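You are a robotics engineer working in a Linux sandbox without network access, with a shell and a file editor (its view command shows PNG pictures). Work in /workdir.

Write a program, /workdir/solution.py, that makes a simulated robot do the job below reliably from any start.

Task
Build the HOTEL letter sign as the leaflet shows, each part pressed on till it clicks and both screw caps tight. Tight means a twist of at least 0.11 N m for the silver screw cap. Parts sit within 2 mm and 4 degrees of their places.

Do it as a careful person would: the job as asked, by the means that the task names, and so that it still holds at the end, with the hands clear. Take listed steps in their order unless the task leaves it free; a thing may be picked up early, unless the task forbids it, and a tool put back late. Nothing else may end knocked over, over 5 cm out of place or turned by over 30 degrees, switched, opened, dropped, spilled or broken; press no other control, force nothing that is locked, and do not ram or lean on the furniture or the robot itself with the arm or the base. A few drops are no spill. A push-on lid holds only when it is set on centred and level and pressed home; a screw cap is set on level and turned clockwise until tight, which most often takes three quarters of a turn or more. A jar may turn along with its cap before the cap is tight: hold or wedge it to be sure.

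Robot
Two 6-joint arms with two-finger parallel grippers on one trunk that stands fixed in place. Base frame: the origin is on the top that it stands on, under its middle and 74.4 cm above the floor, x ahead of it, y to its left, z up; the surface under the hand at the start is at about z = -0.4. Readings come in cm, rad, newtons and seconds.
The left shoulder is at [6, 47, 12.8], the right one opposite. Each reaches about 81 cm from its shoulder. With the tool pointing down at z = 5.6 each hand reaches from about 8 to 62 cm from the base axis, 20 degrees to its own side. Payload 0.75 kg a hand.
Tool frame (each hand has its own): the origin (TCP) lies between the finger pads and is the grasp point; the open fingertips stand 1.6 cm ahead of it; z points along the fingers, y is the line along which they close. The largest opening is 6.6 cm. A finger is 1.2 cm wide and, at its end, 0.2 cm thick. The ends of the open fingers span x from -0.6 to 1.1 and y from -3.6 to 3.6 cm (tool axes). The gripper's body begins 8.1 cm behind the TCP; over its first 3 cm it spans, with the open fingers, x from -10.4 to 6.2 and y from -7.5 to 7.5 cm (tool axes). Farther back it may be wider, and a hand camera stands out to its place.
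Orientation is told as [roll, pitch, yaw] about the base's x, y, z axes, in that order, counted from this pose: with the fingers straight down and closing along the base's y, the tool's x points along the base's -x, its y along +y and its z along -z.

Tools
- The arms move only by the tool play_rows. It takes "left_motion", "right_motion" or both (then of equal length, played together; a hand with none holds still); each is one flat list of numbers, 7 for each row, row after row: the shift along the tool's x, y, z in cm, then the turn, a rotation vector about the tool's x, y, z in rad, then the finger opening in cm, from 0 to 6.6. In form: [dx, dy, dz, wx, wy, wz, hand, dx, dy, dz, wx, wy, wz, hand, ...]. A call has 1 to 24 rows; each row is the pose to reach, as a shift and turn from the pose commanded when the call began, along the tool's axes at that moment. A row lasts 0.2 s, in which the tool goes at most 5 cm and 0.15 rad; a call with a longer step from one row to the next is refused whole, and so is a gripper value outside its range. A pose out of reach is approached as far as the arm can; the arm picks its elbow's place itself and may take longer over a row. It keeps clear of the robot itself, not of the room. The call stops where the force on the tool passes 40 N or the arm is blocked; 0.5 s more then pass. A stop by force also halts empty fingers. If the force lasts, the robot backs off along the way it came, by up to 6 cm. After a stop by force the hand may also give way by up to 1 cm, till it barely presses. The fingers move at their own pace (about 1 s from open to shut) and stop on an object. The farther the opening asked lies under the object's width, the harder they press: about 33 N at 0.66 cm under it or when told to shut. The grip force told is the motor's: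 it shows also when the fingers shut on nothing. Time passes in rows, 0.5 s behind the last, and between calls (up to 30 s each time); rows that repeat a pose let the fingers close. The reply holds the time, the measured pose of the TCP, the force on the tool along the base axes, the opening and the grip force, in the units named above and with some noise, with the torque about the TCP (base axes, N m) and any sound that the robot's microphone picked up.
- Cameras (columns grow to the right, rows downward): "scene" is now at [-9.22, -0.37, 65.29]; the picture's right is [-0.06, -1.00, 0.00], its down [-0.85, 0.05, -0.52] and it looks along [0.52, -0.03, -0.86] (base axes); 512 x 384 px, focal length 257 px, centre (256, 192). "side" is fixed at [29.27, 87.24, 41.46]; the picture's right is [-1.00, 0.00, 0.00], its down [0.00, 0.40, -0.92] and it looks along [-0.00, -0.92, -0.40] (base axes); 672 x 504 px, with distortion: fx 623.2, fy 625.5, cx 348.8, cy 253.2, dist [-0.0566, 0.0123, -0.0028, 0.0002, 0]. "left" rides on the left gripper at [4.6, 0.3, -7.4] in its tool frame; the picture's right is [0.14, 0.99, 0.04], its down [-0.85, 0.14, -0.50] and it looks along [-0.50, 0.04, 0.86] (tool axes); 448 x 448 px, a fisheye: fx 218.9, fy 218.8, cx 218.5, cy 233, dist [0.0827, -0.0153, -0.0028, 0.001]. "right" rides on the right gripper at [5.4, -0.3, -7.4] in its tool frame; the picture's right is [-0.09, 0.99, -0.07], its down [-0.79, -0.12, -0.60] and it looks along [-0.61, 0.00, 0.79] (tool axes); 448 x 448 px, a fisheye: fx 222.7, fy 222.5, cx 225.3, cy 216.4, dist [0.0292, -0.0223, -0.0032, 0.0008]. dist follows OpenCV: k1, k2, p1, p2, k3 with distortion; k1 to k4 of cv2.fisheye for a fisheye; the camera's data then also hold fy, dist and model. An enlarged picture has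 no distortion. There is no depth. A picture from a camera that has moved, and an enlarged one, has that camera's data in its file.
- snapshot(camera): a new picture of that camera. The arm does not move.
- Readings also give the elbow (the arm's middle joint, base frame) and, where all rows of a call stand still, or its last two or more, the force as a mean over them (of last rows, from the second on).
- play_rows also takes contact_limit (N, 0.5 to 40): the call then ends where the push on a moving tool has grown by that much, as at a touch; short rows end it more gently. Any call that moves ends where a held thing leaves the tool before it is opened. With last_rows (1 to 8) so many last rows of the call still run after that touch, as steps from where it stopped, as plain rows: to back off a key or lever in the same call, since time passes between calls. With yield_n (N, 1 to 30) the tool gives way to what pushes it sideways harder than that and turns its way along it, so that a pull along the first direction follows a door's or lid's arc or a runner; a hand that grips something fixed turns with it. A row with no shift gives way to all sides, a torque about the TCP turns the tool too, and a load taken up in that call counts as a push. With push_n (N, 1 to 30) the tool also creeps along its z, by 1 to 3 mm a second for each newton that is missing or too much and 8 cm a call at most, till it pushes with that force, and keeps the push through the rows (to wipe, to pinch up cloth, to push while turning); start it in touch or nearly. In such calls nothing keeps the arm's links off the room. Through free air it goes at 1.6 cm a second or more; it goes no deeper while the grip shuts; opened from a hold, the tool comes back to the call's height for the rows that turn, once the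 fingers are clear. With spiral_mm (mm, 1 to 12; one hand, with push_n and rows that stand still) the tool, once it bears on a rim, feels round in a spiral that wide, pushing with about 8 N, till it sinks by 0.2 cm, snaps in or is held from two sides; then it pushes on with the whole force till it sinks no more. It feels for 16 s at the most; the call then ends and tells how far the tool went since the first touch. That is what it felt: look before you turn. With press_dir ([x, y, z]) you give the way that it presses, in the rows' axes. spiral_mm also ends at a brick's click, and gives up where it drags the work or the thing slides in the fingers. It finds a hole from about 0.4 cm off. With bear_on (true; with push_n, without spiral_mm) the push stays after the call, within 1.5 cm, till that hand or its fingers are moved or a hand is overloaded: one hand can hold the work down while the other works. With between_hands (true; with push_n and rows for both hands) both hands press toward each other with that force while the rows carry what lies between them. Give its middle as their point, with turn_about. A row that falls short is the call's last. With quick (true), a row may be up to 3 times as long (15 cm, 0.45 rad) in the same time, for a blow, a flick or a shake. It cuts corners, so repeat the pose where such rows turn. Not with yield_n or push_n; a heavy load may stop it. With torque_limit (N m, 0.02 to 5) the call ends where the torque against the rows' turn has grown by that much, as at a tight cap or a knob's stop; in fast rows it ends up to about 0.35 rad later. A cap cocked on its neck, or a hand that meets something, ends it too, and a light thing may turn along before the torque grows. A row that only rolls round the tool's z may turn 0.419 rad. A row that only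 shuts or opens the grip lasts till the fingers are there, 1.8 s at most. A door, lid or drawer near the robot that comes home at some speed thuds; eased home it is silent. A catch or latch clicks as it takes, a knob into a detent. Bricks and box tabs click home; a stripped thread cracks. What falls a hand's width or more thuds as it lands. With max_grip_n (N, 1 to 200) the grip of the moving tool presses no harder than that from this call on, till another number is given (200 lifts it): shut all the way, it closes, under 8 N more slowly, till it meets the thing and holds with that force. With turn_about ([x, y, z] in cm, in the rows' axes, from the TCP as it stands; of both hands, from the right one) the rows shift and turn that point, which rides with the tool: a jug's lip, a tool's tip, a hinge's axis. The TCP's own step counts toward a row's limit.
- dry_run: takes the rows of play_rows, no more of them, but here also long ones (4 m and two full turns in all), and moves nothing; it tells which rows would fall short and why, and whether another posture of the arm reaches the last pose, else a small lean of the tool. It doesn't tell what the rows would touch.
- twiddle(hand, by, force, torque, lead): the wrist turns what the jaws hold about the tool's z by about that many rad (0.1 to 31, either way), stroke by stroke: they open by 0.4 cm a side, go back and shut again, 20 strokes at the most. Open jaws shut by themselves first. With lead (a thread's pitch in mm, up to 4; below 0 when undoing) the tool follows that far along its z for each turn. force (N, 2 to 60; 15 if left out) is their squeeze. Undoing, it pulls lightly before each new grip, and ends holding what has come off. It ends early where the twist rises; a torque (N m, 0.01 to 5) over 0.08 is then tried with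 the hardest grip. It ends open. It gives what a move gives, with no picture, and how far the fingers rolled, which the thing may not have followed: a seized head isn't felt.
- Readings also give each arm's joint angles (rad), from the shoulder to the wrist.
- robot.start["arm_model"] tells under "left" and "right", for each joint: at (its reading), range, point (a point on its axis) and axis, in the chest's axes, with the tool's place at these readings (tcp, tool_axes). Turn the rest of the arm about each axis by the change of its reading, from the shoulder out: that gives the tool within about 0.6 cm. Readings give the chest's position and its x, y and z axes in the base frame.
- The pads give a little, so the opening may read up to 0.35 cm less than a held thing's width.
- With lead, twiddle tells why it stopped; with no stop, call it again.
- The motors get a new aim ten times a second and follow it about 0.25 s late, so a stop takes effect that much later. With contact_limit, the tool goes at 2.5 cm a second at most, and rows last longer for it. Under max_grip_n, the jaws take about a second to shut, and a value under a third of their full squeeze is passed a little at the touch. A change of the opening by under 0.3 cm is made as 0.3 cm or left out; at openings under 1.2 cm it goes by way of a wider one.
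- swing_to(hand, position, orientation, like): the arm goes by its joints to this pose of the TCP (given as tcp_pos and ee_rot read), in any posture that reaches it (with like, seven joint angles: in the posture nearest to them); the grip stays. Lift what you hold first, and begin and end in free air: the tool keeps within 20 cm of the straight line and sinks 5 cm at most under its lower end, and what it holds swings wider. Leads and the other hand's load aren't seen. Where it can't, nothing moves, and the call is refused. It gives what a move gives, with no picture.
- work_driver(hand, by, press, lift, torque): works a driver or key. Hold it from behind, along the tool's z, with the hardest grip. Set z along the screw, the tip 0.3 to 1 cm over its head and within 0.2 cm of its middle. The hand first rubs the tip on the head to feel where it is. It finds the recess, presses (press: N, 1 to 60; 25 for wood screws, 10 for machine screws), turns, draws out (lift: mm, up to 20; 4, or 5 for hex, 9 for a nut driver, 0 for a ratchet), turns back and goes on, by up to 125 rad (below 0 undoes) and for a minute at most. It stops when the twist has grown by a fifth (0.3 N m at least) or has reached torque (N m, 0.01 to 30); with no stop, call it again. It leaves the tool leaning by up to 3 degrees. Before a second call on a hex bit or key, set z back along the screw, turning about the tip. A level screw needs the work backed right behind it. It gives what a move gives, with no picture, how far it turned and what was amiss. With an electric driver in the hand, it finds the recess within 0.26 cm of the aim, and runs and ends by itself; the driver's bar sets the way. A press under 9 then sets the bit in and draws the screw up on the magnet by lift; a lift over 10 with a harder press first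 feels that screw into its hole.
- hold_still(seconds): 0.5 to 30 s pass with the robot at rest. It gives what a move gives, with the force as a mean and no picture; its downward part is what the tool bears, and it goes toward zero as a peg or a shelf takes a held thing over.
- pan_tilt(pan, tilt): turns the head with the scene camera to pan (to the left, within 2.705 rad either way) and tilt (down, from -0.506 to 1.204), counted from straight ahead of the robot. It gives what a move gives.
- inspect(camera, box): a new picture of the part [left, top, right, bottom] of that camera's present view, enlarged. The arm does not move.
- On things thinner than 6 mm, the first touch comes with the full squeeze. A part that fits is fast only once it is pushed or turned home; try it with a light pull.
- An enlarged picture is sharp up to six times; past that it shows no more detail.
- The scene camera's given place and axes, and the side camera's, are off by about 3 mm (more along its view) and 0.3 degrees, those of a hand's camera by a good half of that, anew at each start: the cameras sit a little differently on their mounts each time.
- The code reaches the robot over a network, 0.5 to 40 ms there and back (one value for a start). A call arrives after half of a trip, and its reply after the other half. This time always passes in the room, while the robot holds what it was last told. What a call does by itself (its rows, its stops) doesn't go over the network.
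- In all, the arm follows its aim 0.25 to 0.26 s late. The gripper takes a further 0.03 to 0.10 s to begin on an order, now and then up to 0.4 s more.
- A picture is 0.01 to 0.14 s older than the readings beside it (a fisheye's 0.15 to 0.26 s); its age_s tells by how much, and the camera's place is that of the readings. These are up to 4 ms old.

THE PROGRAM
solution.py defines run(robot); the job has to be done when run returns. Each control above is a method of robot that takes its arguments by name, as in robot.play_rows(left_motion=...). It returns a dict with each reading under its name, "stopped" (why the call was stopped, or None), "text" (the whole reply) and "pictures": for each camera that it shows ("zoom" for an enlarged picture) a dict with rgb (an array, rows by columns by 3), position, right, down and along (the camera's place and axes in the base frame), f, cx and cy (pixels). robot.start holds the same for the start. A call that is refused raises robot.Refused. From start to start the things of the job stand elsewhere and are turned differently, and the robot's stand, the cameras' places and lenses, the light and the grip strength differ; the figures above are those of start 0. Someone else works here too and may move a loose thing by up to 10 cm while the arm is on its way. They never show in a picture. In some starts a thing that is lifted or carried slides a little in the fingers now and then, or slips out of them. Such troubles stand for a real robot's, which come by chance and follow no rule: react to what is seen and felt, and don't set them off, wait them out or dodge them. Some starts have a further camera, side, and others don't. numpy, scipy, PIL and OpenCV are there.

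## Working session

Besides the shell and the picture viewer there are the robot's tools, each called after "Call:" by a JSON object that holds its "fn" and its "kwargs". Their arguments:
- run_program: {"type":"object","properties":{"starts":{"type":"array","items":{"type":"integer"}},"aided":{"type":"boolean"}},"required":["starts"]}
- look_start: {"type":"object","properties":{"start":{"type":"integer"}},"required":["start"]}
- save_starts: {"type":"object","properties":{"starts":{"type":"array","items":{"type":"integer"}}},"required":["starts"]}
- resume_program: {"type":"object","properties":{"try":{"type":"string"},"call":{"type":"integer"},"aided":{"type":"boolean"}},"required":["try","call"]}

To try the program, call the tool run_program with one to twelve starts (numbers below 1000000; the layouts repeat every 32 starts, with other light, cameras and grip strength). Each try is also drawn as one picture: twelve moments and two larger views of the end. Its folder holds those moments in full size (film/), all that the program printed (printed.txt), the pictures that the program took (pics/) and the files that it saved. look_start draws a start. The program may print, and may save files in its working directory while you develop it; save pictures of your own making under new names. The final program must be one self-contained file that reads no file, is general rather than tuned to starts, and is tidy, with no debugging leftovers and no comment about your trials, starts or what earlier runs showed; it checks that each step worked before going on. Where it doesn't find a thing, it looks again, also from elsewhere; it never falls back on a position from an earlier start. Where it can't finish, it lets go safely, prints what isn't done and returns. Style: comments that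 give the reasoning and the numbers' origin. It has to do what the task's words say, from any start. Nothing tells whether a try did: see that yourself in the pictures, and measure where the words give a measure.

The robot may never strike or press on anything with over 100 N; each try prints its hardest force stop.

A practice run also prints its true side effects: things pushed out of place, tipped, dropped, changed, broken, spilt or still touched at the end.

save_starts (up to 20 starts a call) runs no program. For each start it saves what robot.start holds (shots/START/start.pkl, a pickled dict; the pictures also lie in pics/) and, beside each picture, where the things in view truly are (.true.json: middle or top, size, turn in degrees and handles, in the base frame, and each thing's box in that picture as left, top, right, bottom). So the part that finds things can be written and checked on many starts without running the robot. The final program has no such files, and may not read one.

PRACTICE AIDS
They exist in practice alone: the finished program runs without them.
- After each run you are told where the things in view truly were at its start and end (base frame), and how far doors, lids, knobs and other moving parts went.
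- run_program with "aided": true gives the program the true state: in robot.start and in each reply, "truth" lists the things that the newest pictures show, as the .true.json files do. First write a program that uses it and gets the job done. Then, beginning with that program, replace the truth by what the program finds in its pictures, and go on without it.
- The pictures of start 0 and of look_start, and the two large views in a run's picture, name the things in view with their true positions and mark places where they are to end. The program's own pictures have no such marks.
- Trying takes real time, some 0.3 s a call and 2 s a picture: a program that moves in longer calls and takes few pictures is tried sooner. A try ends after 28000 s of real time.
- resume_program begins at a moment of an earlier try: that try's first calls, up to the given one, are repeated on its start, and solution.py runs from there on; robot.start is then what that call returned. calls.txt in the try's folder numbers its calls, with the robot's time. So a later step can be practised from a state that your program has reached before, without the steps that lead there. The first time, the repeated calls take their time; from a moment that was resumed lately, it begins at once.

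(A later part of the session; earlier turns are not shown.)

```bash
cd /workdir && cat src/d_*.py src/e_*.py
```

```text
# --------------------------------------------------------------------------
# The arms
# --------------------------------------------------------------------------

DOWN = np.diag([-1.0, 1.0, -1.0])                  # the tool's axes at roll = pitch = yaw = 0


def spun(axis, angle):
    c, s = np.cos(angle), np.sin(angle)
    if axis == "x":
        return np.array([[1, 0, 0], [0, c, -s], [0, s, c]])
    if axis == "y":
        return np.array([[c, 0, s], [0, 1, 0], [-s, 0, c]])
    return np.array([[c, -s, 0], [s, c, 0], [0, 0, 1]])


class Chain:
    """One arm's kinematics: waist, shoulder, elbow, forearm roll, wrist bend, wrist roll.

    With all angles at zero the arm points straight up, and the joints turn
    about z, y, y, z, y, z. Lengths and ranges come from the robot's model.
    """

    def __init__(self, model, chest):
        points = np.array(model["point"]) + chest
        tool = pose(np.array(model["tcp"]) + chest, turn_of(np.array(model["tool_axes"]).T))
        self.shoulder = points[1]
        self.links = norm(np.diff([points[1], points[3], points[5], tool[:3, 3]], axis=0))
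        real = [0, 1, 3, 4, 5, 6]                  # the model's third joint is a dummy
        q = self.angles(tool)
        signs = np.sign((self.frames(q)[1] * np.array(model["axis"])[real]).sum(1))
        room = np.array(model["range"])[real] - np.array(model["at"])[real, None]
        self.limits = np.sort(q[:, None] + signs[:, None] * room)

    def frames(self, q):
        """The tool's pose, and each joint's axis and place."""
        R, p, axes, places = np.eye(3), self.shoulder, [], []
        lengths = (0, self.links[0], self.links[1], 0, self.links[2], 0)
        for axis, angle, length in zip("zyyzyz", q, lengths):
            R = R @ spun(axis, angle)
            axes.append(R[:, "xyz".index(axis)])
            places.append(p)
            p = p + length * R[:, 2]
        return pose(p, R), np.array(axes), np.array(places)

    def tool(self, q):
        return self.frames(q)[0]

    def jacobian(self, q, point=None):
        T, axes, places = self.frames(q)
        return np.c_[np.cross(axes, (T[:3, 3] if point is None else point) - places), axes].T

    def leverage(self, q):
        """The lever (cm) that the hand's weight, some 12 cm behind the TCP, has on each joint."""
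        T, axes, places = self.frames(q)
        arms = T[:3, 3] - 12 * T[:3, 2] - places
        return axes[:, 1] * arms[:, 0] - axes[:, 0] * arms[:, 1]

    def angles(self, T, least_bend=0.0):
        """The joint angles for a tool pose, or for each of many."""
        upper, fore, hand = self.links
        x, y, z = (T[..., :3, 3] - hand * T[..., :3, 2] - self.shoulder).T
        waist = np.arctan2(y, x)
        elbow = np.arccos(np.clip((x * x + y * y + z * z - upper ** 2 - fore ** 2)
                                  / (2 * upper * fore), -1, np.cos(least_bend)))
        shoulder = (np.arctan2(np.hypot(x, y), z)
                    - np.arctan2(fore * np.sin(elbow), upper + fore * np.cos(elbow)))
        # The rows of the tool's rotation, taken into the forearm's axes.
        a, b, c = (T[..., k, :3].T for k in range(3))
        a, b = a * np.cos(waist) + b * np.sin(waist), b * np.cos(waist) - a * np.sin(waist)
        pitch = shoulder + elbow
        a, c = a * np.cos(pitch) - c * np.sin(pitch), c * np.cos(pitch) + a * np.sin(pitch)
        return np.array([waist, shoulder, elbow, np.arctan2(b[2], a[2]),
                         np.arccos(np.clip(c[2], -1, 1)), np.arctan2(c[1], -c[0])]).T

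    def strain(self, poses):
        """0 for easy poses, up to 1 for a stretched arm or wrist, infinite beyond that."""
        q = self.angles(poses)
        spare = np.minimum(q - self.limits[:, 0], self.limits[:, 1] - q)
        easy = (spare > (0.2, 0.08, 0.2, 1.0, 0.12, 0.3)).all(1) & (q[:, 2] > 0.45) & (q[:, 4] > 0.35)
        return np.where(easy, ramp(q[:, 2], 0.8, 0.45) ** 2 + ramp(q[:, 4], 0.7, 0.35)
                        + 0.04 * abs(q[:, 5]), np.inf)


def read_pose(reply, hand):
    roll, pitch, yaw = reply[hand + "_ee_rot"]
    return pose(reply[hand + "_tcp_pos"],
                spun("z", yaw) @ spun("y", pitch) @ spun("x", roll) @ DOWN)


def roll_pitch_yaw(T):
    R = T[:3, :3] @ DOWN
    return [np.arctan2(R[2, 1], R[2, 2]), -np.arcsin(R[2, 0]), np.arctan2(R[1, 0], R[0, 0])]


class Calibration:
    """Learns from the hand camera where the tool truly is (a Kalman filter).

    The readings are off by several degrees, but in an orderly way: each joint
    has an offset and bends with its load. The rest of the state ties the base
    to the scene camera's picture of the bench, which is shifted, tilted and
    (as the kit's size is only estimated) scaled about that camera.
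    """

    PARTS = dict(offset=[0.035] * 6, bend=[0.02] * 6, shift=[0.6] * 3, tilt=[0.003] * 3,
                 scale=[0.012], tool=[0.1] * 3 + [0.004] * 3, local=[0.08] * 3 + [0.004] * 3)

    def __init__(self, chain, mount, eye):
        self.chain, self.mount, self.eye = chain, mount, eye
        self.deviations = np.concatenate(list(self.PARTS.values()))
        self.state, self.covariance = 0 * self.deviations, np.diag(self.deviations ** 2)
        self.last_q = np.zeros(6)

    def poses(self, q, state=None):
        """The true poses of the tool and of its camera."""
        offset, bend, shift, tilt, scale, tool, local = np.split(
            self.state if state is None else state, (6, 12, 15, 18, 19, 25))
        T = self.chain.tool(q + offset + bend * self.chain.leverage(q) / 40)
        p = T[:3, 3]
        shift = shift + np.cross(tilt, p - self.chain.shoulder) + scale * (p - self.eye)
        T = moved(T, np.r_[shift, tilt] + local) @ pose(tool[:3], tool[3:])
        return T, T @ pose(self.mount[:3, 3] * (1 + scale), self.mount[:3, :3])

    def angles(self, T):
        """The readings at which the tool is truly at T, or as near as the arm gets."""
        read = T
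        for _ in range(5):
            q = self.chain.angles(read, 0.2)
            read = self.chain.tool(q) @ inv(self.poses(q)[0]) @ T
        return np.clip(self.chain.angles(read, 0.2), *(self.chain.limits + (0.04, -0.04)).T)

    def _rates(self, q):
        camera = self.poses(q)[1]
        return np.array([gap(camera, self.poses(q, self.state + step)[1]) / 1e-3
                         for step in 1e-3 * np.eye(len(self.state))]).T

    def expect(self, q):
        """The camera's pose and its covariance. What was learnt locally fades with distance."""
        keep = np.ones(len(self.state))
        keep[-6:] = 0.9 * np.exp(-norm(q - self.last_q) / 0.5)
        self.state, self.last_q = self.state * keep, q
        self.covariance = (self.covariance * np.outer(keep, keep)
                           + np.diag((1 - keep ** 2) * self.deviations ** 2))
        H = self._rates(q)
        return self.poses(q)[1], H @ self.covariance @ H.T

    def learn(self, q, camera, information):
        H, P = self._rates(q), self.covariance
        S = H @ P @ H.T
        for _ in range(3):
            self.state = self.state + P @ H.T @ np.linalg.solve(S, gap(self.poses(q)[1], camera))
        self.covariance = P - P @ H.T @ np.linalg.solve(np.eye(6) + information @ S, information) @ H @ P


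# A finger's cross-sections (x0, x1, inner y, outer y, z) in the tool's frame,
# y counted from half the opening; measured in the hand and side cameras'
# pictures. The fingers meet at their tips only.
FINGER = [(-0.15, 0.85, 0.0, 0.1, 1.55), (-0.7, 1.15, 0.15, 0.78, 0.05),
          (-1.82, 1.75, 0.46, 2.15, -3.0), (-2.4, 2.5, 0.6, 2.7, -4.6), (-2.4, 2.6, 0.6, 2.7, -8.1)]
TIP = np.array([0.35, 0.0, 1.55])                  # midway between the fingertips
WIDEST = 6.6
# Each joint sticks until its aim is about this far away (measured in small steps).
DEAD_BAND = np.array([0.008, 0.02, -0.02, 0.008, 0.008, 0.012])
STIFFNESS = np.array([3440, 21200, 18200, 800, 2960, 800])  # N cm/rad, measured by pressing


def finger_corners(opening, side):
    """The corners of one finger's cross-sections, inner ones first."""
    return np.array([[(x, side * (opening / 2 + y), z) for y in (y0, y1) for x in (x0, x1)]
                     for x0, x1, y0, y1, z in FINGER])


def hand_points(opening):
    """Points on the last 4.5 cm of the fingers, and coarser ones on the rest of the hand."""
    ends, rest = [], []
    for side in (-1, 1):
        corners = finger_corners(opening, side)
        rings = np.hstack([corners, (corners[:, ::2] + corners[:, 1::2]) / 2])
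        ends += [*np.linspace(rings[0], rings[1], 5)[:-1], *np.linspace(rings[1], rings[2], 5)]
        rest += list(corners[3:])
    # The body, as the task gives it, and the camera's housing.
    outline = np.array(rectangle(-2.1, 0, 8.3, 7.5))
    outline = np.linspace(outline, np.roll(outline, 1, 0), 9)[1:].reshape(-1, 2)
    rest += [np.insert(outline, 2, -8.1, 1), np.insert(outline[::2], 2, -14, 1),
             np.linspace((7.2, -2.4, -6.1), (7.2, 2.4, -6.1), 3)]
    return np.vstack(ends), np.vstack(rest)


def backed(T, distance):
    return T @ pose((0, 0, -distance))


class Mishap(Exception):
    """Things are not as expected: time to let go, look over the bench and try anew."""


class Arm:
    """Moves one arm, and knows where its tool truly is."""

    def __init__(self, robot, name):
        self.robot, self.name = robot, name
        start = robot.start
        self.chain = Chain(start["arm_model"][name], np.array(start["chest position"]))
        # Drawn in like this, it hides nothing from the scene camera.
        self.rest = pose(self.chain.shoulder + (19, 0, 13), DOWN)
        self.calibrated, self.clicks, self.pops = False, 0, 0
        self.held = self.hold = self.grip = None   # the part in hand, its pose there, its width
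        self.note(robot.hold_still(seconds=0.5))
        self.aim, self.opening = self.q, min(self.width, WIDEST)
        mount = inv(self.chain.tool(self.q)) @ self.snapshot().T
        self.calibration = Calibration(self.chain, mount, np.array(start["pictures"]["scene"]["position"]))

    def note(self, reply):
        self.reply = reply
        self.q = self.chain.angles(read_pose(reply, self.name))
        self.width = reply[self.name + "_gripper_width"]
        heard = str(reply.get("heard"))
        self.clicks += heard.count("snap") + heard.count("click")
        self.pops += heard.count("pop")
        return reply

    @property
    def T(self):
        return self.calibration.poses(self.q)[0]

    def snapshot(self):
        return View(self.robot.snapshot(camera=self.name)["pictures"][self.name])

    def find_mount(self):
        """Corrects the camera's place on the hand by the outline of the open fingers."""
        view = self.snapshot()
        view.T = self.calibration.mount
        lines = []
        for side in (-1, 1):
            tip, _, root = finger_corners(self.width, side)[:3]
            lines += [(tip[0], root[0], 20), (tip[3], root[3], 20), (tip[0], tip[1], 6)]
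        points = np.vstack([a + np.linspace(0.12, 0.8, n)[:, None] * (b - a) for a, b, n in lines])
        tangents = np.vstack([[unit(b - a)] * n for a, b, n in lines])
        fit = match(view, np.eye(4), points, tangents, spread(0.2, 1e-4))
        if fit.score > 0.5:
            self.calibration.mount = inv(fit.T) @ view.T
        return fit.score > 0.5

    def picture(self):
        """A picture of the hand camera, without the fingers and the lens's black corners."""
        view = self.snapshot()
        view.T = self.calibration.mount
        view.usable[:] = 0
        cv2.circle(view.usable, np.int32(view.centre), int(1.2 * view.f[0]), 1, -1)
        for side in (-1, 1):
            corners = finger_corners(self.width, side)
            for a, b in zip(corners, corners[1:]):
                slices = view.project(np.linspace(a, b, 5))
                for pair in zip(slices, slices[1:]):
                    cv2.fillConvexPoly(view.usable, cv2.convexHull(np.int32(np.vstack(pair).round())), 0)
        view.usable = cv2.erode(view.usable, np.ones((7, 7)), borderValue=0)
        view.T = self.calibration.poses(self.q)[1]
        return view

    def look(self, landmarks, others=()):
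        """Takes a picture and finds the camera's pose from the things in it."""
        view = self.picture()
        view.T, covariance = self.calibration.expect(self.q)
        expected, origin = view.T, pose(view.T[:3, 3])
        T = origin
        for first in (True, False):
            points, tangents = visible_edges(view, landmarks, others)
            view.T, points = expected, points - origin[:3, 3]
            fit = (match(view, T, points, tangents, 2 * covariance) if first else
                   refine([(view, points, tangents)], T, origin, np.linalg.inv(2 * covariance), (3, 2, 2)))
            T = fit.T
            view.T = origin @ inv(T) @ expected
        view.fit, view.surprise = fit, gap(expected, view.T)
        if fit.score > 0.5:
            self.calibration.learn(self.q, view.T, fit.information / 2)
        else:
            view.T = expected
        return view

    def aim_for(self, q):
        """The aim that makes up for gravity's sag (fitted to the readings)."""
        upper, fore = np.sin(q[1]), np.sin(q[1] + q[2])
        return q - np.array([0, 0.016 * upper + 0.011 * fore, 0.0087 * fore, 0, 0, 0])

    def swing(self, q):
        """Goes to an absolute pose, after which the robot's aim is known exactly."""
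        T = self.chain.tool(self.aim_for(q))
        self.note(self.robot.swing_to(hand=self.name, position=T[:3, 3].tolist(),
                                      orientation=list(map(float, roll_pitch_yaw(T)))))
        self.aim = self.aim_for(q)

    def play(self, aims, opening=None, step=4.5, **options):
        """Plays rows through these joint aims, with more between them where a step (cm) is too long."""
        self.opening = self.opening if opening is None else float(np.clip(opening, 0, WIDEST))
        path = []
        for a, b in zip([self.aim, *aims], aims):
            for n in itertools.count(int(abs(b - a).max() / 0.145) + 1):
                tools = [self.chain.tool(q) for q in np.linspace(a, b, n + 1)]
                sizes = norm(np.reshape(list(map(gap, tools, tools[1:])), (n, 2, 3)))
                if (sizes < (step, 0.145)).all():
                    break
            path += list(np.linspace(a, b, n + 1)[1:])
        for chunk in np.array_split(path, (len(path) + 23) // 24):
            back = inv(self.chain.tool(self.aim))
            rows = [np.r_[gap(pose(), back @ self.chain.tool(aim)), self.opening] for aim in chunk]
            reply = self.note(self.robot.play_rows(**{self.name + "_motion": np.ravel(rows).tolist()},
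                                                   **options))
            if reply["stopped"] or "out of reach" in reply["text"]:
                self.aim = self.q                  # as the robot has it after a stop
                raise Mishap(reply["stopped"] or "out of reach")
            self.aim = chunk[-1]

    def go(self, poses, opening=None, step=2.0):
        aims = [self.aim_for(self.calibration.angles(T)) for T in poses]
        # The last row stands still: the hand camera's pictures are 0.25 s old.
        self.play(aims + aims[-1:], opening, step)

    def travel(self, goal, relief, load=(), opening=None):
        """Goes to a pose over all that is in the way; no higher than that, in case the load slips."""
        points = np.vstack([*hand_points(self.width), *hand_points(opening or self.width), *load])
        start = self.T
        for height in min(start[2, 3], goal[2, 3]) + np.arange(0, 25, 1.5):
            ends = [raised(T, max(0, height - T[2, 3])) for T in (start, goal)]
            path = np.linspace(*map(self.calibration.angles, ends), 40)
            poses = np.array([self.calibration.poses(q)[0] for q in path])
            room = relief.headroom(apply(poses, points), 1.25)
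            if room.min() > 1.6:
                break
        self.go([T for T, end in zip(ends, (start, goal)) if T[2, 3] > end[2, 3]] + [goal], opening, 4.0)

    def settle(self, T, within, tries, opening=None):
        """Brings the tool to T. The aim swings through the joints' dead band and
        dies down, which leaves them near its middle; what remains is taken off the aim."""
        q = self.calibration.angles(T)
        aim = self.aim_for(q)
        fading = np.array([1.5, -1.3, 1.1, -0.9, 0.7, -0.5, 0])[:, None]
        for attempt in range(tries):
            self.play([*np.linspace(self.aim, aim, 2 if attempt else 4)[1:], *(aim + fading * DEAD_BAND)],
                      opening)
            if norm(gap(self.T, T) * [1, 1, 0.5, 3, 3, 6]) < within:
                break
            aim = aim + (q - self.q) / (attempt + 1.5)

    def tip_rates(self, q):
        return self.chain.jacobian(q, apply(self.chain.tool(q), TIP))

    def lower(self, distance, force):
        """Lowers onto something by the shoulder alone: the other joints stay stuck,
        so nothing drifts sideways."""
        lever = -self.tip_rates(self.q)[2, 1]
        aim = self.aim.copy()
        aim[1] = self.aim_for(self.q)[1] + DEAD_BAND[1] + distance / lever + force * lever / STIFFNESS[1]
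        self.play([*np.linspace(self.aim, aim, 7)[1:], aim])

    def push(self, forces, aim):
        """Plays rows that add these forces (N) at the fingertips to what the aim brings."""
        rates = self.tip_rates(self.q)[:3]
        self.play([aim + force @ rates / STIFFNESS for force in forces])

    def slide(self, shifts):
        """Pushes so that the fingertips, unless held up, make these level shifts."""
        rates = self.tip_rates(self.q)[:2]
        forces = np.array(shifts)[:, :2] @ np.linalg.inv(rates / STIFFNESS @ rates.T)
        self.push(np.insert(forces, 2, 0, 1), self.aim)

    def release(self, retreat=3.5):
        self.held = None
        self.play([self.aim] * 2, self.width + SLACK + 0.1)
        self.go([backed(self.T, retreat)])

    def height_over(self, T):
        return (self.T @ self.hold - T)[2, 3]
```

```bash
cd /workdir && cat src/f_*.py src/g_*.py
```

```text
# --------------------------------------------------------------------------
# Finding things with the scene camera
# --------------------------------------------------------------------------

TABLE_Z = -0.4                                     # roughly, as the task gives it
MAT_Z = 0.8                                        # the wooden mat's thickness
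BENCH = np.array([(68, 60, 3), (68, -56, 3), (4, 36, 0), (4, -36, 0), (30, 66, 0), (30, -60, 0)])
SIDES = [pose(turn=np.pi / 2 * np.array(quarters)) for quarters in  # the six ways to lie
         ((0, 0, 0), (0, 1, 0), (1, 0, 0), (0, -1, 0), (-1, 0, 0), (2, 0, 0))]


def panorama(robot):
    """Enlarged pictures of the whole bench, joined to one of about 15 px/cm."""
    robot.pan_tilt(pan=0, tilt=1.0)
    whole = View(robot.snapshot(camera="scene")["pictures"]["scene"])
    size = np.array(whole.rgb.shape[1::-1])
    tile = size / min(6, 1150 / whole.f[0])
    corners = np.clip(whole.project(BENCH), 0, size)
    low, high = corners.min(0), corners.max(0)
    lefts, tops = (np.linspace(low[k], high[k] - tile[k], int(np.ceil((high - low)[k] / tile[k])))
                   for k in (0, 1))
    return joined([robot.inspect(camera="scene", box=[x, y, x + tile[0], y + tile[1]])
                   ["pictures"]["zoom"] for y in tops for x in lefts])


def joined(tiles):
    """The tiles share their camera and differ only in where its axis meets them."""
    centres = np.array([(tile["cx"], tile["cy"]) for tile in tiles])
    shifts = centres.max(0) - centres
    size = np.int32(shifts.max(0) + np.shape(tiles[0]["rgb"])[1::-1])
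    total = 0
    for tile, shift in zip(tiles, shifts):
        rgb = np.asarray(tile["rgb"], np.float32)
        total = total + cv2.warpAffine(np.dstack([rgb, np.ones_like(rgb[..., 0])]),
                                       np.c_[np.eye(2), shift], size)
    view = View(dict(tiles[0], cx=centres[:, 0].max(), cy=centres[:, 1].max(),
                     rgb=total[..., :3] / np.maximum(total[..., 3:], 1e-6)))
    view.usable = cv2.erode(np.uint8(total[..., 3] > 0.5), np.ones((5, 5)), borderValue=0)
    return view


def find_plate(view):
    """The plate's pose and the kit's scale, or None. Also levels the view by the plate."""
    r, g, b = cv2.split(cv2.GaussianBlur(view.rgb, (0, 0), 1))
    blue = np.uint8((b > 1.25 * r) & (b > 1.15 * g))
    outlines = cv2.findContours(blue, cv2.RETR_EXTERNAL, cv2.CHAIN_APPROX_NONE)[0]
    if not outlines:
        return None
    top = TABLE_Z + MAT_Z + SIZE["plate_z"]
    rim = view.on_level(max(outlines, key=cv2.contourArea)[:, 0], top)
    (x, y), (a, b), angle = cv2.minAreaRect(np.float32(rim[:, :2]))
    # One picture can't tell a small plate from a far one, so a plate of medium
    # size is fitted at the distance where it looks right, and then slid along
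    # the line of sight, and scaled, until it lies on the mat.
    eye = view.T[:3, 3]
    middle = eye + ((x, y, top) - eye) * (2 * SIZE["plate_x"] + 0.3) / max(a, b)
    yaw = np.radians(angle if a > b else angle + 90)
    shape, fits = plate_shape().done(), []
    for turn in (0, np.pi):
        plate = Body(shape, flat(*middle, yaw + turn))
        plate.T = fit_body(view, plate, [], spread((0.3, 0.3, 0.8), 0.005, view.T)).T
        fits.append(fit_body(view, plate, [], spread(0.3, 0.01)))
    fit = max(fits, key=lambda f: f.score)
    if fit.score < 0.7:
        return None
    view.T = levelled(fit.T) @ inv(fit.T) @ view.T
    eye = view.T[:3, 3]
    scale = (top - eye[2]) / (fit.T[2, 3] - eye[2])
    return flat(*(eye + scale * (fit.T[:3, 3] - eye)), yaw_of(fit.T)), scale


def surroundings(plate, scale):
    """Boxes round the table, the leaflet, the head's pole and the arms' feet."""
    def solid(T, *sides):
        return Body(Shape(1).box(*sides).done(), T, "room")
    table = raised(plate, -(SIZE["plate_z"] + SIZE["mat_z"]) * scale)
    leaflet = plate @ pose((0, SIZE["leaflet_y"] * scale, -1.3), (-SIZE["leaflet_lean"], 0, 0))
    x = SIZE["leaflet_x"] * scale
    things = [solid(table, -120, 120, -60, 80, -5, 0), solid(leaflet, -x, x, 0, 8, -5, 31),
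              solid(pose(), -6, 5.5, -5.5, 5.5, -2, 3), solid(pose(), -12, 2.5, -3, 3, 0, 20)]
    for foot in (pose((6, 47, 0)), pose((6, -47, 0))):
        things += [solid(foot, -10.4, 10.4, -10.4, 10.4, -2, 2), solid(foot, -8, 8, -8, 8, 0, 18)]
    return things


def tints(rgb, grey):
    """How much (0 to 1) colours look like each kind of part, given the table's grey.

    In logarithms, green over blue is 0.2 to 0.4 on the mat and above 0.65 on a
    face; red over green is above 0.8 on the bar; red over blue is about 0.5 on
    the mat, -0.5 on the plate, and near 0 on what is white, grey or silver.
    """
    r, g, b = np.moveaxis(np.log((rgb + 10) / (grey + 10)), -1, 0)
    red, plain = ramp(r - g, 0.45, 0.7), ramp(np.maximum(abs(r - b), abs(r - g)), 0.38, 0.2)
    return dict(bar=red, face=ramp(g - b, 0.42, 0.6) * (1 - red), block=plain,
                module=np.maximum(plain, ramp(g - b, 0.42, 0.6) * 0.5), cap=0.6 + 0.4 * plain)


def resting_turns(kind, letter, usual):
    """Orientations to try: on the faces a part is laid out on, or on the others."""
    first, then, step = dict(module=((0, 1), (2,), 10), bar=((0,), (), 2),
                             cap=((0,), (1,), 180 if usual else 12)).get(kind, ((0,), range(1, 6), 6))
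    yaws = np.radians(np.arange(0, 360 if letter in ("T", "E", "L") else 180, step))
    return [flat(0, 0, 0, yaw) @ SIDES[i] for i in (first if usual else then) for yaw in yaws]


class Survey:
    """Searches a panorama for parts: first coarsely in a view from straight above."""

    DENSITY, TILE, MARGIN = 5, 70, 56              # px/cm; px; px, for half a bar

    def __init__(self, view, level, grey):
        self.view, self.level = view, level
        eye = view.T[:3, 3]
        # 70 x 140 cm of the table, and the margin.
        size = np.array([10, 5]) * self.TILE + 2 * self.MARGIN
        cx, cy = size / 2 + self.DENSITY * (np.array([4, 36]) - eye[1::-1])
        self.above = View(dict(rgb=np.zeros((1, 1, 3)), position=eye, right=(0, -1, 0),
                               down=(-1, 0, 0), along=-UP, cx=cx, cy=cy,
                               f=self.DENSITY * (eye[2] - level)))
        self.floor = self.above.on_level(np.stack(np.meshgrid(*map(np.arange, size)), -1), level)
        pixels = view.project(self.floor)
        rgb = view.sample(pixels, cv2.GaussianBlur(view.rgb, (0, 0), 1.0))
        self.free = view.shows(pixels)
        self.field = edge_field(rgb, 0.5, 0.025)
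        self.tints = tints(rgb, grey)

    def rule_out(self, bodies):
        """Blanks what these things hide, and their edges."""
        edges = self.above.project(visible_edges(self.view, bodies, spacing=1)[0])
        for pixel in np.int32(edges.round()):
            cv2.circle(self.field, pixel, 2, 0, -1)
        points = self.floor[self.free] + 0.1 * UP
        self.free[self.free] = ~np.concatenate([hidden(self.view.T[:3, 3], part, bodies)
                                                for part in np.array_split(points, 20)])

    def clutter(self, mat):
        """Where things lie that are too large for parts: over 3 cm wide and 90 cm2."""
        odd = (self.tints["block"] < 0.8) | (cv2.blur(norm(self.field), (11, 11)) > 0.3)
        odd &= self.free & (mat.distance(self.floor) > 1)
        odd = cv2.morphologyEx(np.uint8(odd), cv2.MORPH_OPEN, np.ones((3 * self.DENSITY,) * 2))
        labels = cv2.connectedComponents(odd)[1]
        odd &= (np.bincount(labels.ravel()) > 90 * self.DENSITY ** 2)[labels]
        return cv2.dilate(odd, np.ones((7, 7)))

    def guesses(self, part, usual):
        """Poses at which the part's outline and colour fit, best first."""
        tint = np.where(self.free, self.tints[part.kind], 0.3).astype(np.float32)
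        field = self.field * self.free[..., None]
        n, found = self.TILE, []
        maps = np.stack([field[..., 0], field[..., 1], tint])
        windows = np.lib.stride_tricks.sliding_window_view(maps, (n, n), (1, 2))
        busy = (tint > 0.7) & (norm(field) > 0.15)
        turns = resting_turns(part.kind, part.letter, usual)
        for top, left in itertools.product(*(range(self.MARGIN, side - self.MARGIN, n)
                                             for side in tint.shape)):
            if busy[top - 10:top + n + 10, left - 10:left + n + 10].sum() < 10:
                continue
            middle = np.array([left, top]) + n // 2
            poses, scores = [], []
            for turn in turns:
                height = self.level - apply(turn, part.shape.points)[:, 2].min()
                poses.append(pose(self.above.on_level(middle, height)) @ turn)
                layers, spots, weights = self._template(part.at(poses[-1]))
                spots = spots - n // 2
                scores.append(np.tensordot(weights, windows[layers, spots[:, 1], spots[:, 0]], 1))
            which, best = np.argmax(scores, 0), np.max(scores, 0)
            for row, column in np.argwhere(best == cv2.dilate(best, np.ones((9, 9)))):
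                found.append((best[row, column], (left + column, top + row), poses[which[row, column]]))
        found.sort(key=lambda guess: -guess[0])
        kept = []
        for _, pixel, T in found[:120]:
            T = pose(self.above.on_level(pixel, T[2, 3]), T[:3, :3])
            if all(norm(gap(T, other)) > 0.8 for other in kept):
                kept.append(T)
        return kept

    def _template(self, body):
        shape, R, points = body.shape, body.T[:3, :3], body.points()
        front = np.einsum("nfi,ni->nf", shape.normals @ R.T, self.above.T[:3, 3] - points) > 0
        keep = np.flatnonzero((front[:, 0] != front[:, 1]) | front.all(1) & (shape.kinds == OUTER))
        keep = keep[np.linspace(0, len(keep) - 1, 60).astype(int)]
        pixels, along = in_picture(self.above, points[keep], unit(shape.tangents[keep] @ R.T))
        inside = self.above.project(apply(body.T, shape.core[:16]))
        return (np.repeat([0, 1, 2], [60, 60, len(inside)]),
                np.int32(np.vstack([pixels, pixels, inside]).round()),
                np.float32(np.r_[doubled(along).T.ravel() / 60, np.ones(len(inside)) / len(inside)]))


# --------------------------------------------------------------------------
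# What is known about the bench
# --------------------------------------------------------------------------

KIT = ([("bar", "")] + [(kind, letter) for kind in ("block", "face") for letter in "EHOTL"]
       + [("module", "")] * 5 + [("cap", "")] * 2)  # in the order of search: least mistakable first


def rolled(T, quarters):
    """A module's or bar's pose, turned about its long axis."""
    return T @ pose(turn=(0, quarters * np.pi / 2, 0))


class Bench:
    """The plate, its surroundings, and the loose and the seated parts."""

    def __init__(self, view, plate, scale):
        self.scale, self.shapes = scale, kit_shapes(scale)
        self.plate = Body(self.shapes["plate", ""], plate, "plate")
        self.mat = Body(self.shapes["mat", ""], plate, "mat")
        self.room = surroundings(plate, scale)
        self.loose, self.seated = [], []
        self.level = plate[2, 3] - SIZE["plate_z"] * scale
        self.grey = np.median(view.sample(view.project(np.linspace((9, -30, 0), (9, 30, 0), 60))), 0)
        self.floor = Relief(-9, [self.mat] + self.room).heights
        self.cluttered = 0
        survey = self.search(view, KIT[:11])
        pixels = survey.above.project(Relief.points(self.level))
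        self.cluttered = survey.above.sample(pixels, survey.clutter(self.mat))

    def sign(self):
        return [self.plate] + self.seated

    def things(self, but=None):
        return [body for body in self.sign() + self.loose if body is not but]

    def relief(self, but=None):
        """What a hand has to clear. Other people's things are taken to be 4 cm high."""
        return Relief(self.floor + 4 * self.cluttered, self.things(but))

    def missing(self):
        keys = list(KIT)
        for part in self.loose + self.seated:
            keys.remove((part.kind, part.letter))
        return keys

    def review(self, view):
        """Checks in a new panorama where everything is, and forgets what isn't there."""
        fit = fit_body(view, self.plate, self.things(self.plate), spread((0.3, 0.3, 0.01), (1e-4, 1e-4, 0.01)))
        if fit.score > 0.7:
            for body in self.sign()[::-1]:
                body.T = fit.T @ inv(self.plate.T) @ body.T
        found = [self.find_again(view, part) for part in self.loose]
        self.loose = apart([pair for pair in found if pair[1] > least_score(pair[0])], 0)

    def find_again(self, view, part):
        others = self.things(part)
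        return self.identify(view, part, others, Relief(self.floor, others), 0.25, 0.07)

    def search(self, view, keys):
        """Looks for the missing parts in a picture."""
        survey = Survey(view, self.level, self.grey)
        survey.rule_out(self.things() + [self.mat] + self.room)
        survey.free &= Relief(self.cluttered, []).under(survey.floor) == 0
        for usual, key in itertools.product((True, False), dict.fromkeys(keys)):
            count = self.missing().count(key)
            if not count:
                continue
            part, others, found = Body(self.shapes[key], None, *key), self.things(), []
            ground = Relief(self.floor, others)
            for T in survey.guesses(part, usual)[:100 if part.kind == "module" else 8]:
                found.append(self.identify(view, part.at(T), others, ground, 0.25, 0.07))
                if len(apart(found, 0.8)) == count:
                    break
            new = apart(found, least_score(part))[:count]
            self.loose += new
            if new:
                survey.rule_out(new)
        return survey

    def identify(self, view, part, others, ground, shift, turn):
        """Fits a part near where it is thought to lie, and settles which way up it is.
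        Gives the part as found and a score from 0 to 1."""
        def fitted(T):
            return fit_resting(view, part.at(T), others, ground, shift, turn)

        fit, leds = fitted(part.T), part.leds
        if part.kind == "bar":
            fit = max(fit, fitted(rolled(fit.T, 1)), key=lambda f: f.score)
        if part.kind == "module":
            leds = seen_leds(view, part.at(fit.T), others, self.scale)
            # Unless seen otherwise, the LEDs are not underneath: that way it would rock.
            quarters = np.argmax(leds - [0.7 * (rolled(fit.T, k)[2, 2] < -0.7) for k in range(4)])
            if quarters:
                fit, leds = fitted(rolled(fit.T, quarters)), np.roll(leds, -quarters)
        part = part.at(fit.T)
        part.leds = leds
        core = apply(part.T, part.shape.core)
        pixels = view.project(core[~hidden(view.T[:3, 3], core, others)])
        tint = tints(view.sample(pixels[view.shows(pixels)]), self.grey)[part.kind]
        return part, fit.score * ramp(tint.sum() / (len(tint) + 1), 0.2, 0.6) * ramp(fit.count, 5, 20)


def least_score(part):
    """Parts score over 0.8 and chance under 0.65, but a cap mirrors the ground and shows faintly."""
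    return 0.45 if part.kind == "cap" else 0.68


def apart(found, least):
    """Of (part, score) pairs, the good parts that don't overlap a better one, best first."""
    parts = []
    for part, score in sorted(found, key=lambda pair: -pair[1]):
        if score > least and all(other.distance(part.points()).min() > -0.2
                                 and norm(gap(other.T, part.T)[:3]) > 1 for other in parts):
            parts.append(part)
    return parts


def seen_leds(view, module, others, scale):
    """Updates what is known of a module's faces. The LEDs are yellower than what is on
    either side of them: by a factor of e seen from the front, still by 5 % seen edge on."""
    eye, leds = view.T[:3, 3], module.leds.copy()
    spots = scale * np.array([(x, side * SIZE["led_y"] + y, SIZE["module_z"] / 2 + 0.06)
                              for side in (-1, 1) for y in (-0.6, -0.12, 0.12, 0.6)
                              for x in (-0.15, 0, 0.15)])
    for k in range(4):
        T = rolled(module.T, k)
        points = apply(T, spots)
        pixels = view.project(points)
        clear = (view.shows(pixels) & ~hidden(eye, points, others)).reshape(2, -1).all(1)
        r, g, b = np.log(view.sample(pixels).reshape(2, 4, 3, 3).mean(2) + 10).T
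        if clear.any():
            yellow = ([-0.5, 0.5, 0.5, -0.5] @ ((r + g) / 2 - b))[clear].min()
            facing = T[:3, 2] @ unit(eye - points.mean(0))
            if yellow > 0.035 + 0.3 * max(facing, 0):
                leds[k] += ramp(facing, -0.12, 0.2) * (1 - leds[k])
            else:
                leds[k] -= ramp(facing, 0, 0.3) * (1 + leds[k])
    return leds


def fit_resting(view, body, others, ground, shift, turn):
    """Fits a part that lies on something, level or tipped over an edge.

    A picture tells distance poorly, so the part is slid along the line of
    sight until it touches the ground.
    """
    def outline(T):
        # Shrunk a little, so that what merely stands beside it doesn't count.
        arms = body.shape.points[::2] @ T[:3, :3].T
        return arms - 0.2 * unit(arms * [1, 1, 0])

    def grounded(T):
        ways = np.arange(-3, 6, 0.02)[:, None] * (T - view.T)[:3, 3] / (T - view.T)[2, 3]
        points = T[:3, 3] + outline(T) + ways[:, None]
        return pose(ways[((ground.under(points) > points[..., 2]).sum(1) <= 1).argmax()]) @ T

    T = grounded(levelled(body.T))
    arms = outline(T)
    heights = ground.under(T[:3, 3] + arms)
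    fit = fit_body(view, body.at(T), others, spread((shift, shift, 0.01), (0.003, 0.003, turn)))
    if np.ptp(heights) > 0.2:
        # It takes the slope that lets its centre of mass lie lowest; that is near its middle.
        slopes = np.mgrid[-0.6:0.61:0.03, -0.6:0.61:0.03].reshape(2, -1).T
        middle = (heights - arms[:, 2] - slopes @ arms[:, :2].T).max(1)
        for a, b in {tuple(slopes[np.argmin(middle + slopes @ arm[:2] * 0.3)]) for arm in arms[::9]}:
            if np.hypot(a, b) > 0.05:
                tipped = fit_body(view, body.at(grounded(moved(T, np.r_[0, 0, 0, b, -a, 0]))), others,
                                  spread((shift, shift, 0.01), (0.05, 0.05, turn)))
                tipped.score -= 0.02
                fit = max(fit, tipped, key=lambda f: f.score)
    fit.T = grounded(fit.T)
    return fit
```

```bash
cd /workdir && cat src/h_*.py
```

```text
# --------------------------------------------------------------------------
# Planning grasps. A part that no single grasp brings to its seat, because it
# lies on its side or on the other arm's half, is set down and taken anew.
# --------------------------------------------------------------------------

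SLACK = 0.8                                        # how much wider than the part the fingers open
REGRASP_COST = 2.5                                 # on the scale of Grasps.costs
EARLY_RELEASE = 0.35                               # a brick let go this far from upright rights itself


def seats_of(bench, kind, i):
    """Where the i-th part of a kind belongs on the plate: all poses that look alike."""
    s, x = SIZE, (i - 2) * SIZE["pitch"]
    place = dict(module=(slot_x(i), s["row_y"], s["module_z"] / 2 - s["slot_z"]),
                 block=(x, s["row_y"], s["block_z"] / 2),
                 face=(x, s["row_y"], s["block_z"] + s["face_z"] / 2),
                 bar=(0, s["groove_y"], s["bar_z"] / 2 - s["groove_z"]),
                 cap=((2 * i - 1) * s["stud_x"], s["stud_y"], s["cap_z"] / 2))[kind]
    ways = 12 if kind == "cap" else 1 if kind in ("block", "face") and LETTERS[i] in "TEL" else 2
    return [bench.plate.T @ flat(*np.multiply(place, bench.scale), np.pi * (2 * k / ways + (kind == "bar") / 2))
            for k in range(ways)]


def pinches(kind, letter):
    """Pairs of faces to grip: the middle's x and y, the direction between them, their distance."""
    s, (X, Y, Z) = SIZE, np.eye(3)
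    if kind == "cap":
        return [(0, 0, X, 2 * s["cap_r"]), (0, 0, Y, 2 * s["cap_r"]),
                (0, 0, unit(X + Y), 2 * s["cap_r"]), (0, 0, unit(X - Y), 2 * s["cap_r"])]
    if kind == "module":
        return ([(0, 0, Y, 2 * s["module_y"]), (0, 0, Z, s["module_z"])]
                + [(0, y, X, 2 * s["module_x"]) for y in (-1.1, 0, 1.1)])
    if kind == "bar":
        return [(0, y, way, width) for y in (-6.2, -2.2, 2.2, 6.2)
                for way, width in ((X, 2 * s["bar_x"]), (Z, s["bar_z"]))]
    stem, beam, wide = s["stem"], s["beam"], 2 * s["letter_x"]
    x, y = (wide - stem) / 2, s["letter_y"] - beam / 2
    return dict(
        H=[(0, k, X, wide) for k in (-y, 0, y)] + [(j, k, X, stem) for j in (-x, x) for k in (-2.5, 2.5)]
        + [(0, 0, Y, beam)],
        O=[(0, k, X, wide) for k in (-1.6, 0, 1.6)] + [(j, 0, X, stem) for j in (-x, x)]
        + [(0, k, Y, beam) for k in (-y, y)],
        T=[(0, 0, X, stem), (0, -2.5, X, stem), (0, y, X, wide), (-2.2, y, Y, beam), (2.2, y, Y, beam)],
        E=[((s["e_beam"] - wide / 2) / 2, 0, X, s["e_beam"] + wide / 2), (0, y, X, wide), (0, -y, X, wide)]
        + [(0.7, k, Y, beam) for k in (-y, 0, y)],
        L=[(-x, -0.4, X, stem), (-x, 2.5, X, stem), (0, -y, X, wide), (0.7, -y, Y, beam)])[letter]


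@functools.lru_cache(None)
class Grasps:
    """All ways to hold a shape: each pinch, from all round its closing axis, at two depths."""

    # How far the fingertips reach past the part's middle. They have to stay
    # some 3 mm above what the part lies on or sinks into.
    DEPTHS = dict(module=(-0.1, -0.28), block=(0.1, -0.45), face=(0.15, 0.0), bar=(0.05, -0.15),
                  cap=(0.1, -0.2))

    def __init__(self, shape, kind, letter, scale):
        # A cap is to be turned, so it is held near the tool's axis.
        tip, rows = TIP - (0.1 * (kind == "cap"), 0, 0), []
        for x, y, way, width in pinches(kind, letter):
            middle, width = scale * np.array([x, y, 0]), scale * width
            ends, rest = hand_points(width + SLACK)
            first = -UP if way[2] == 0 else np.cross(way, (0, 1, 0))
            for angle, closing, (shallow, depth) in itertools.product(
                    np.radians(np.arange(0, 360, 10)), (way, -way), enumerate(self.DEPTHS[kind])):
                ahead = apply(pose(turn=angle * way), first)
                G = pose(middle + depth * ahead, np.c_[np.cross(closing, ahead), closing, ahead]) @ pose(-tip)
                room = shape.distance(apply(G, ends)).min()
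                if room > 0.1 and shape.distance(apply(G, rest)).min() > 1:
                    out_of_view = apply(inv(G), shape.corners)[:, 0].max() > 8.5
                    rows.append((G, width, norm(middle), 0.3 * (shallow + out_of_view) + ramp(room, 0.3, 0.1),
                                 apply(G, ends), apply(G, rest)))
        self.kind = kind
        self.poses, self.widths, self.offsets, self.flaws, self.ends, self.rest = map(np.array, zip(*rows))

    def costs(self, T, relief, arms, seating=False):
        """How awkward each arm and grasp is with the part at T; infinite if impossible."""
        tools = T @ self.poses
        lean = np.arccos(np.clip(-tools[:, 2, 2], -1, 1))
        costs, some = np.full((len(arms), len(tools)), np.inf), lean < 1.2
        for cost, arm in zip(costs, arms):
            cost[some] = arm.chain.strain(tools[some])
        some = np.isfinite(costs).any(0)
        ends, rest = apply(T, self.ends[some]), apply(T, self.rest[some])
        blocked = (relief.headroom(ends, 0.125) < 0.2) | (relief.headroom(rest, 1.25) < 0.8)
        costs[:, some] += (np.where(blocked, np.inf, 0) + 0.6 * (relief.headroom(ends, 0.375) < 0.2)
                           + ramp(relief.headroom(rest, 2.5), 2.5, 0.5))
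        if seating:
            # A leaning hand is pushed aside as it bears down; a part held off its middle tips.
            costs += 50 * lean ** 2 + 0.45 * self.offsets
            costs[:, (lean > 0.1) & (self.kind == "cap")] = np.inf
        return costs + self.flaws + 1.5 * lean ** 2 + 0.15 * self.offsets


def stable_turns(shape):
    """The ways a shape can stand, each with its height as a multiple of its footing."""
    for side in SIDES:
        corners = apply(side, shape.corners)
        foot = corners[corners[:, 2] < corners[:, 2].min() + 0.01]
        footing = min(foot[:, :2].max(0).min(), -foot[:, :2].min(0).max())
        if -foot[0, 2] < 9 * footing:
            yield side, -foot[0, 2] / footing


def free_places(part, relief, level):
    """Poses on flat, free ground, mostly between the arms, with a cost for tall ones."""
    rng, places = np.random.default_rng(0), []
    ways = list(stable_turns(part.shape))
    for side, tallness in ways[:1] if tilt_of(part.T) < 0.7 else ways:
        half = abs(apply(side, part.shape.corners)).max(0)
        patch = np.mgrid[-1:1:12j, -1:1:12j, 0:1].reshape(3, -1).T * (half + 0.6)
        found = []
        for x, y, yaw in rng.uniform((8, -1, -np.pi), (50, 1, np.pi), (3000, 3)):
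            T = flat(x, 10 * y + 25 * y ** 5, 0, yaw)
            heights = relief.under(apply(T, patch))
            if np.ptp(heights) < 0.05 and heights[0] < level + 1.5:
                found.append((raised(T, heights[0] + half[2]) @ side, 8 * ramp(tallness, 1.5, 3)))
                if len(found) == (200 if tilt_of(part.T) < 0.7 else 70):
                    break
        places += found
    return places


Move = collections.namedtuple("Move", "part arm grasp width target last")


def pressing_pose(arm, part, seat, scale):
    """The upright hand with its fingertips on top of a seated part: strain, pose, opening."""
    apart = 2 * SIZE["letter_x"] - SIZE["stem"]
    x, y, opening = dict(H=(0, 0, apart), O=(0, 0, apart), E=(-0.4, 0, apart - 0.8),
                         L=(0.2 - apart / 2, -0.4, 0)).get(part.letter, (0, 0, 0))
    top = seat @ rolled(pose(), 2 * (seat[2, 2] < 0)) @ pose((x * scale, y * scale, part.shape.half[2]))
    poses = np.array([top @ pose(turn=spun("z", yaw) @ DOWN) @ pose(-TIP) for yaw in (-np.pi / 2, np.pi / 2)])
    strain = arm.chain.strain(poses)
    return strain.min(), poses[strain.argmin()], opening * scale


def seating_costs(bench, arms, part, seats, relief):
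    """For each seat pose, arm and grasp. The arm has to be able to press there, too."""
    grasps = Grasps(part.shape, part.kind, part.letter, bench.scale)
    strain = [[2 * pressing_pose(arm, part, seats[0], bench.scale)[0]] for arm in arms]
    return np.array([grasps.costs(T, relief, arms, True) for T in seats]) + strain


def direct_cost(bench, arms, part, seats):
    grasps, relief = Grasps(part.shape, part.kind, part.letter, bench.scale), bench.relief(part)
    return (grasps.costs(part.T, relief, arms) + seating_costs(bench, arms, part, seats, relief)).min()


def plan(bench, arms, part, seats, take=None):
    """The first move, if any, on a part's cheapest way to its seat or, with no seat, aside."""
    grasps, relief = Grasps(part.shape, part.kind, part.letter, bench.scale), bench.relief(part)
    take = grasps.costs(part.T, relief, arms) if take is None else take
    if seats:
        targets, onward = list(seats), seating_costs(bench, arms, part, seats, relief)
    else:
        targets = [T for T, tall in free_places(part, relief, bench.level) if not tall
                   and bench.plate.distance(T[:3, 3]) > 4 and norm((T - part.T)[:3, 3]) > 8]
        onward = np.reshape([grasps.costs(T, relief, arms) for T in targets], (-1, *take.shape))
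    if not targets:
        return []
    if seats and (take + onward).min() > REGRASP_COST:
        puts, retakes = [], []
        for T, extra in free_places(part, relief, bench.level):
            retake = grasps.costs(T, relief, arms)
            rolls = part.kind == "module" and abs(T[2, 2]) > 0.9 > abs(part.T[2, 2]) + 0.2
            for angle in (0, -EARLY_RELEASE, EARLY_RELEASE) if rolls else (0,):
                early = T @ pose(turn=(0, angle, 0))
                targets.append(raised(early, 0.25 * bool(angle) - relief.headroom(apply(early, part.shape.corners))))
                puts.append(grasps.costs(targets[-1], relief, arms) + 0.4 if angle else retake)
                retakes.append(retake + extra + REGRASP_COST)
        finish = onward
        for _ in range(3 if puts else 0):
            rest = (np.array(retakes) + onward.min(0)).min((1, 2), keepdims=True)
            onward = np.vstack([finish, puts + rest])
    total = take + onward
    k, a, g = np.unravel_index(total.argmin(), total.shape)
    if np.isfinite(total[k, a, g]):
        plan.cost = total[k, a, g]
        return [Move(part, arms[a], grasps.poses[g], grasps.widths[g], targets[k], k < len(seats))]
    return []


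def plan_hand_over(bench, arms, part, seats):
    """The two moves that roll a bar by a quarter turn: one hand passes it to the other,
    each leaning 45 degrees to its own side. One hand alone can't lean far enough."""
    grasps, relief = Grasps(part.shape, part.kind, part.letter, bench.scale), bench.relief(part)
    take, by_end, options = grasps.costs(part.T, relief, arms), grasps.offsets > 4, []
    wanted = ~by_end & (grasps.poses[:, 2, 2] < 0.5)   # by the middle, and not from underneath
    for x, yaw, quarters in itertools.product((34, 42), (-np.pi / 2, np.pi / 2), range(4)):
        T = rolled(flat(x, 0, 0, yaw), quarters + 0.5)
        T = raised(T, 3 - relief.headroom(part.at(T).points(), 2.5))
        there = grasps.costs(T, relief, arms)
        there[np.outer((1, -1), (T @ grasps.poses)[:, 1, 2]) > -0.6] = np.inf
        for a, arm in enumerate(arms):
            first, second = np.where(by_end, take[a] + there[a], np.inf), np.where(wanted, there, np.inf)
            g, second[a] = first.argmin(), np.inf
            options.append((first[g] + second.min(), second,
                            Move(part, arm, grasps.poses[g], grasps.widths[g], T, False)))
    cost, second, first = min(options, key=lambda option: option[0])
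    then = plan(bench, arms, part, seats, second) if np.isfinite(cost) else []
    return then and [first, *then]
```

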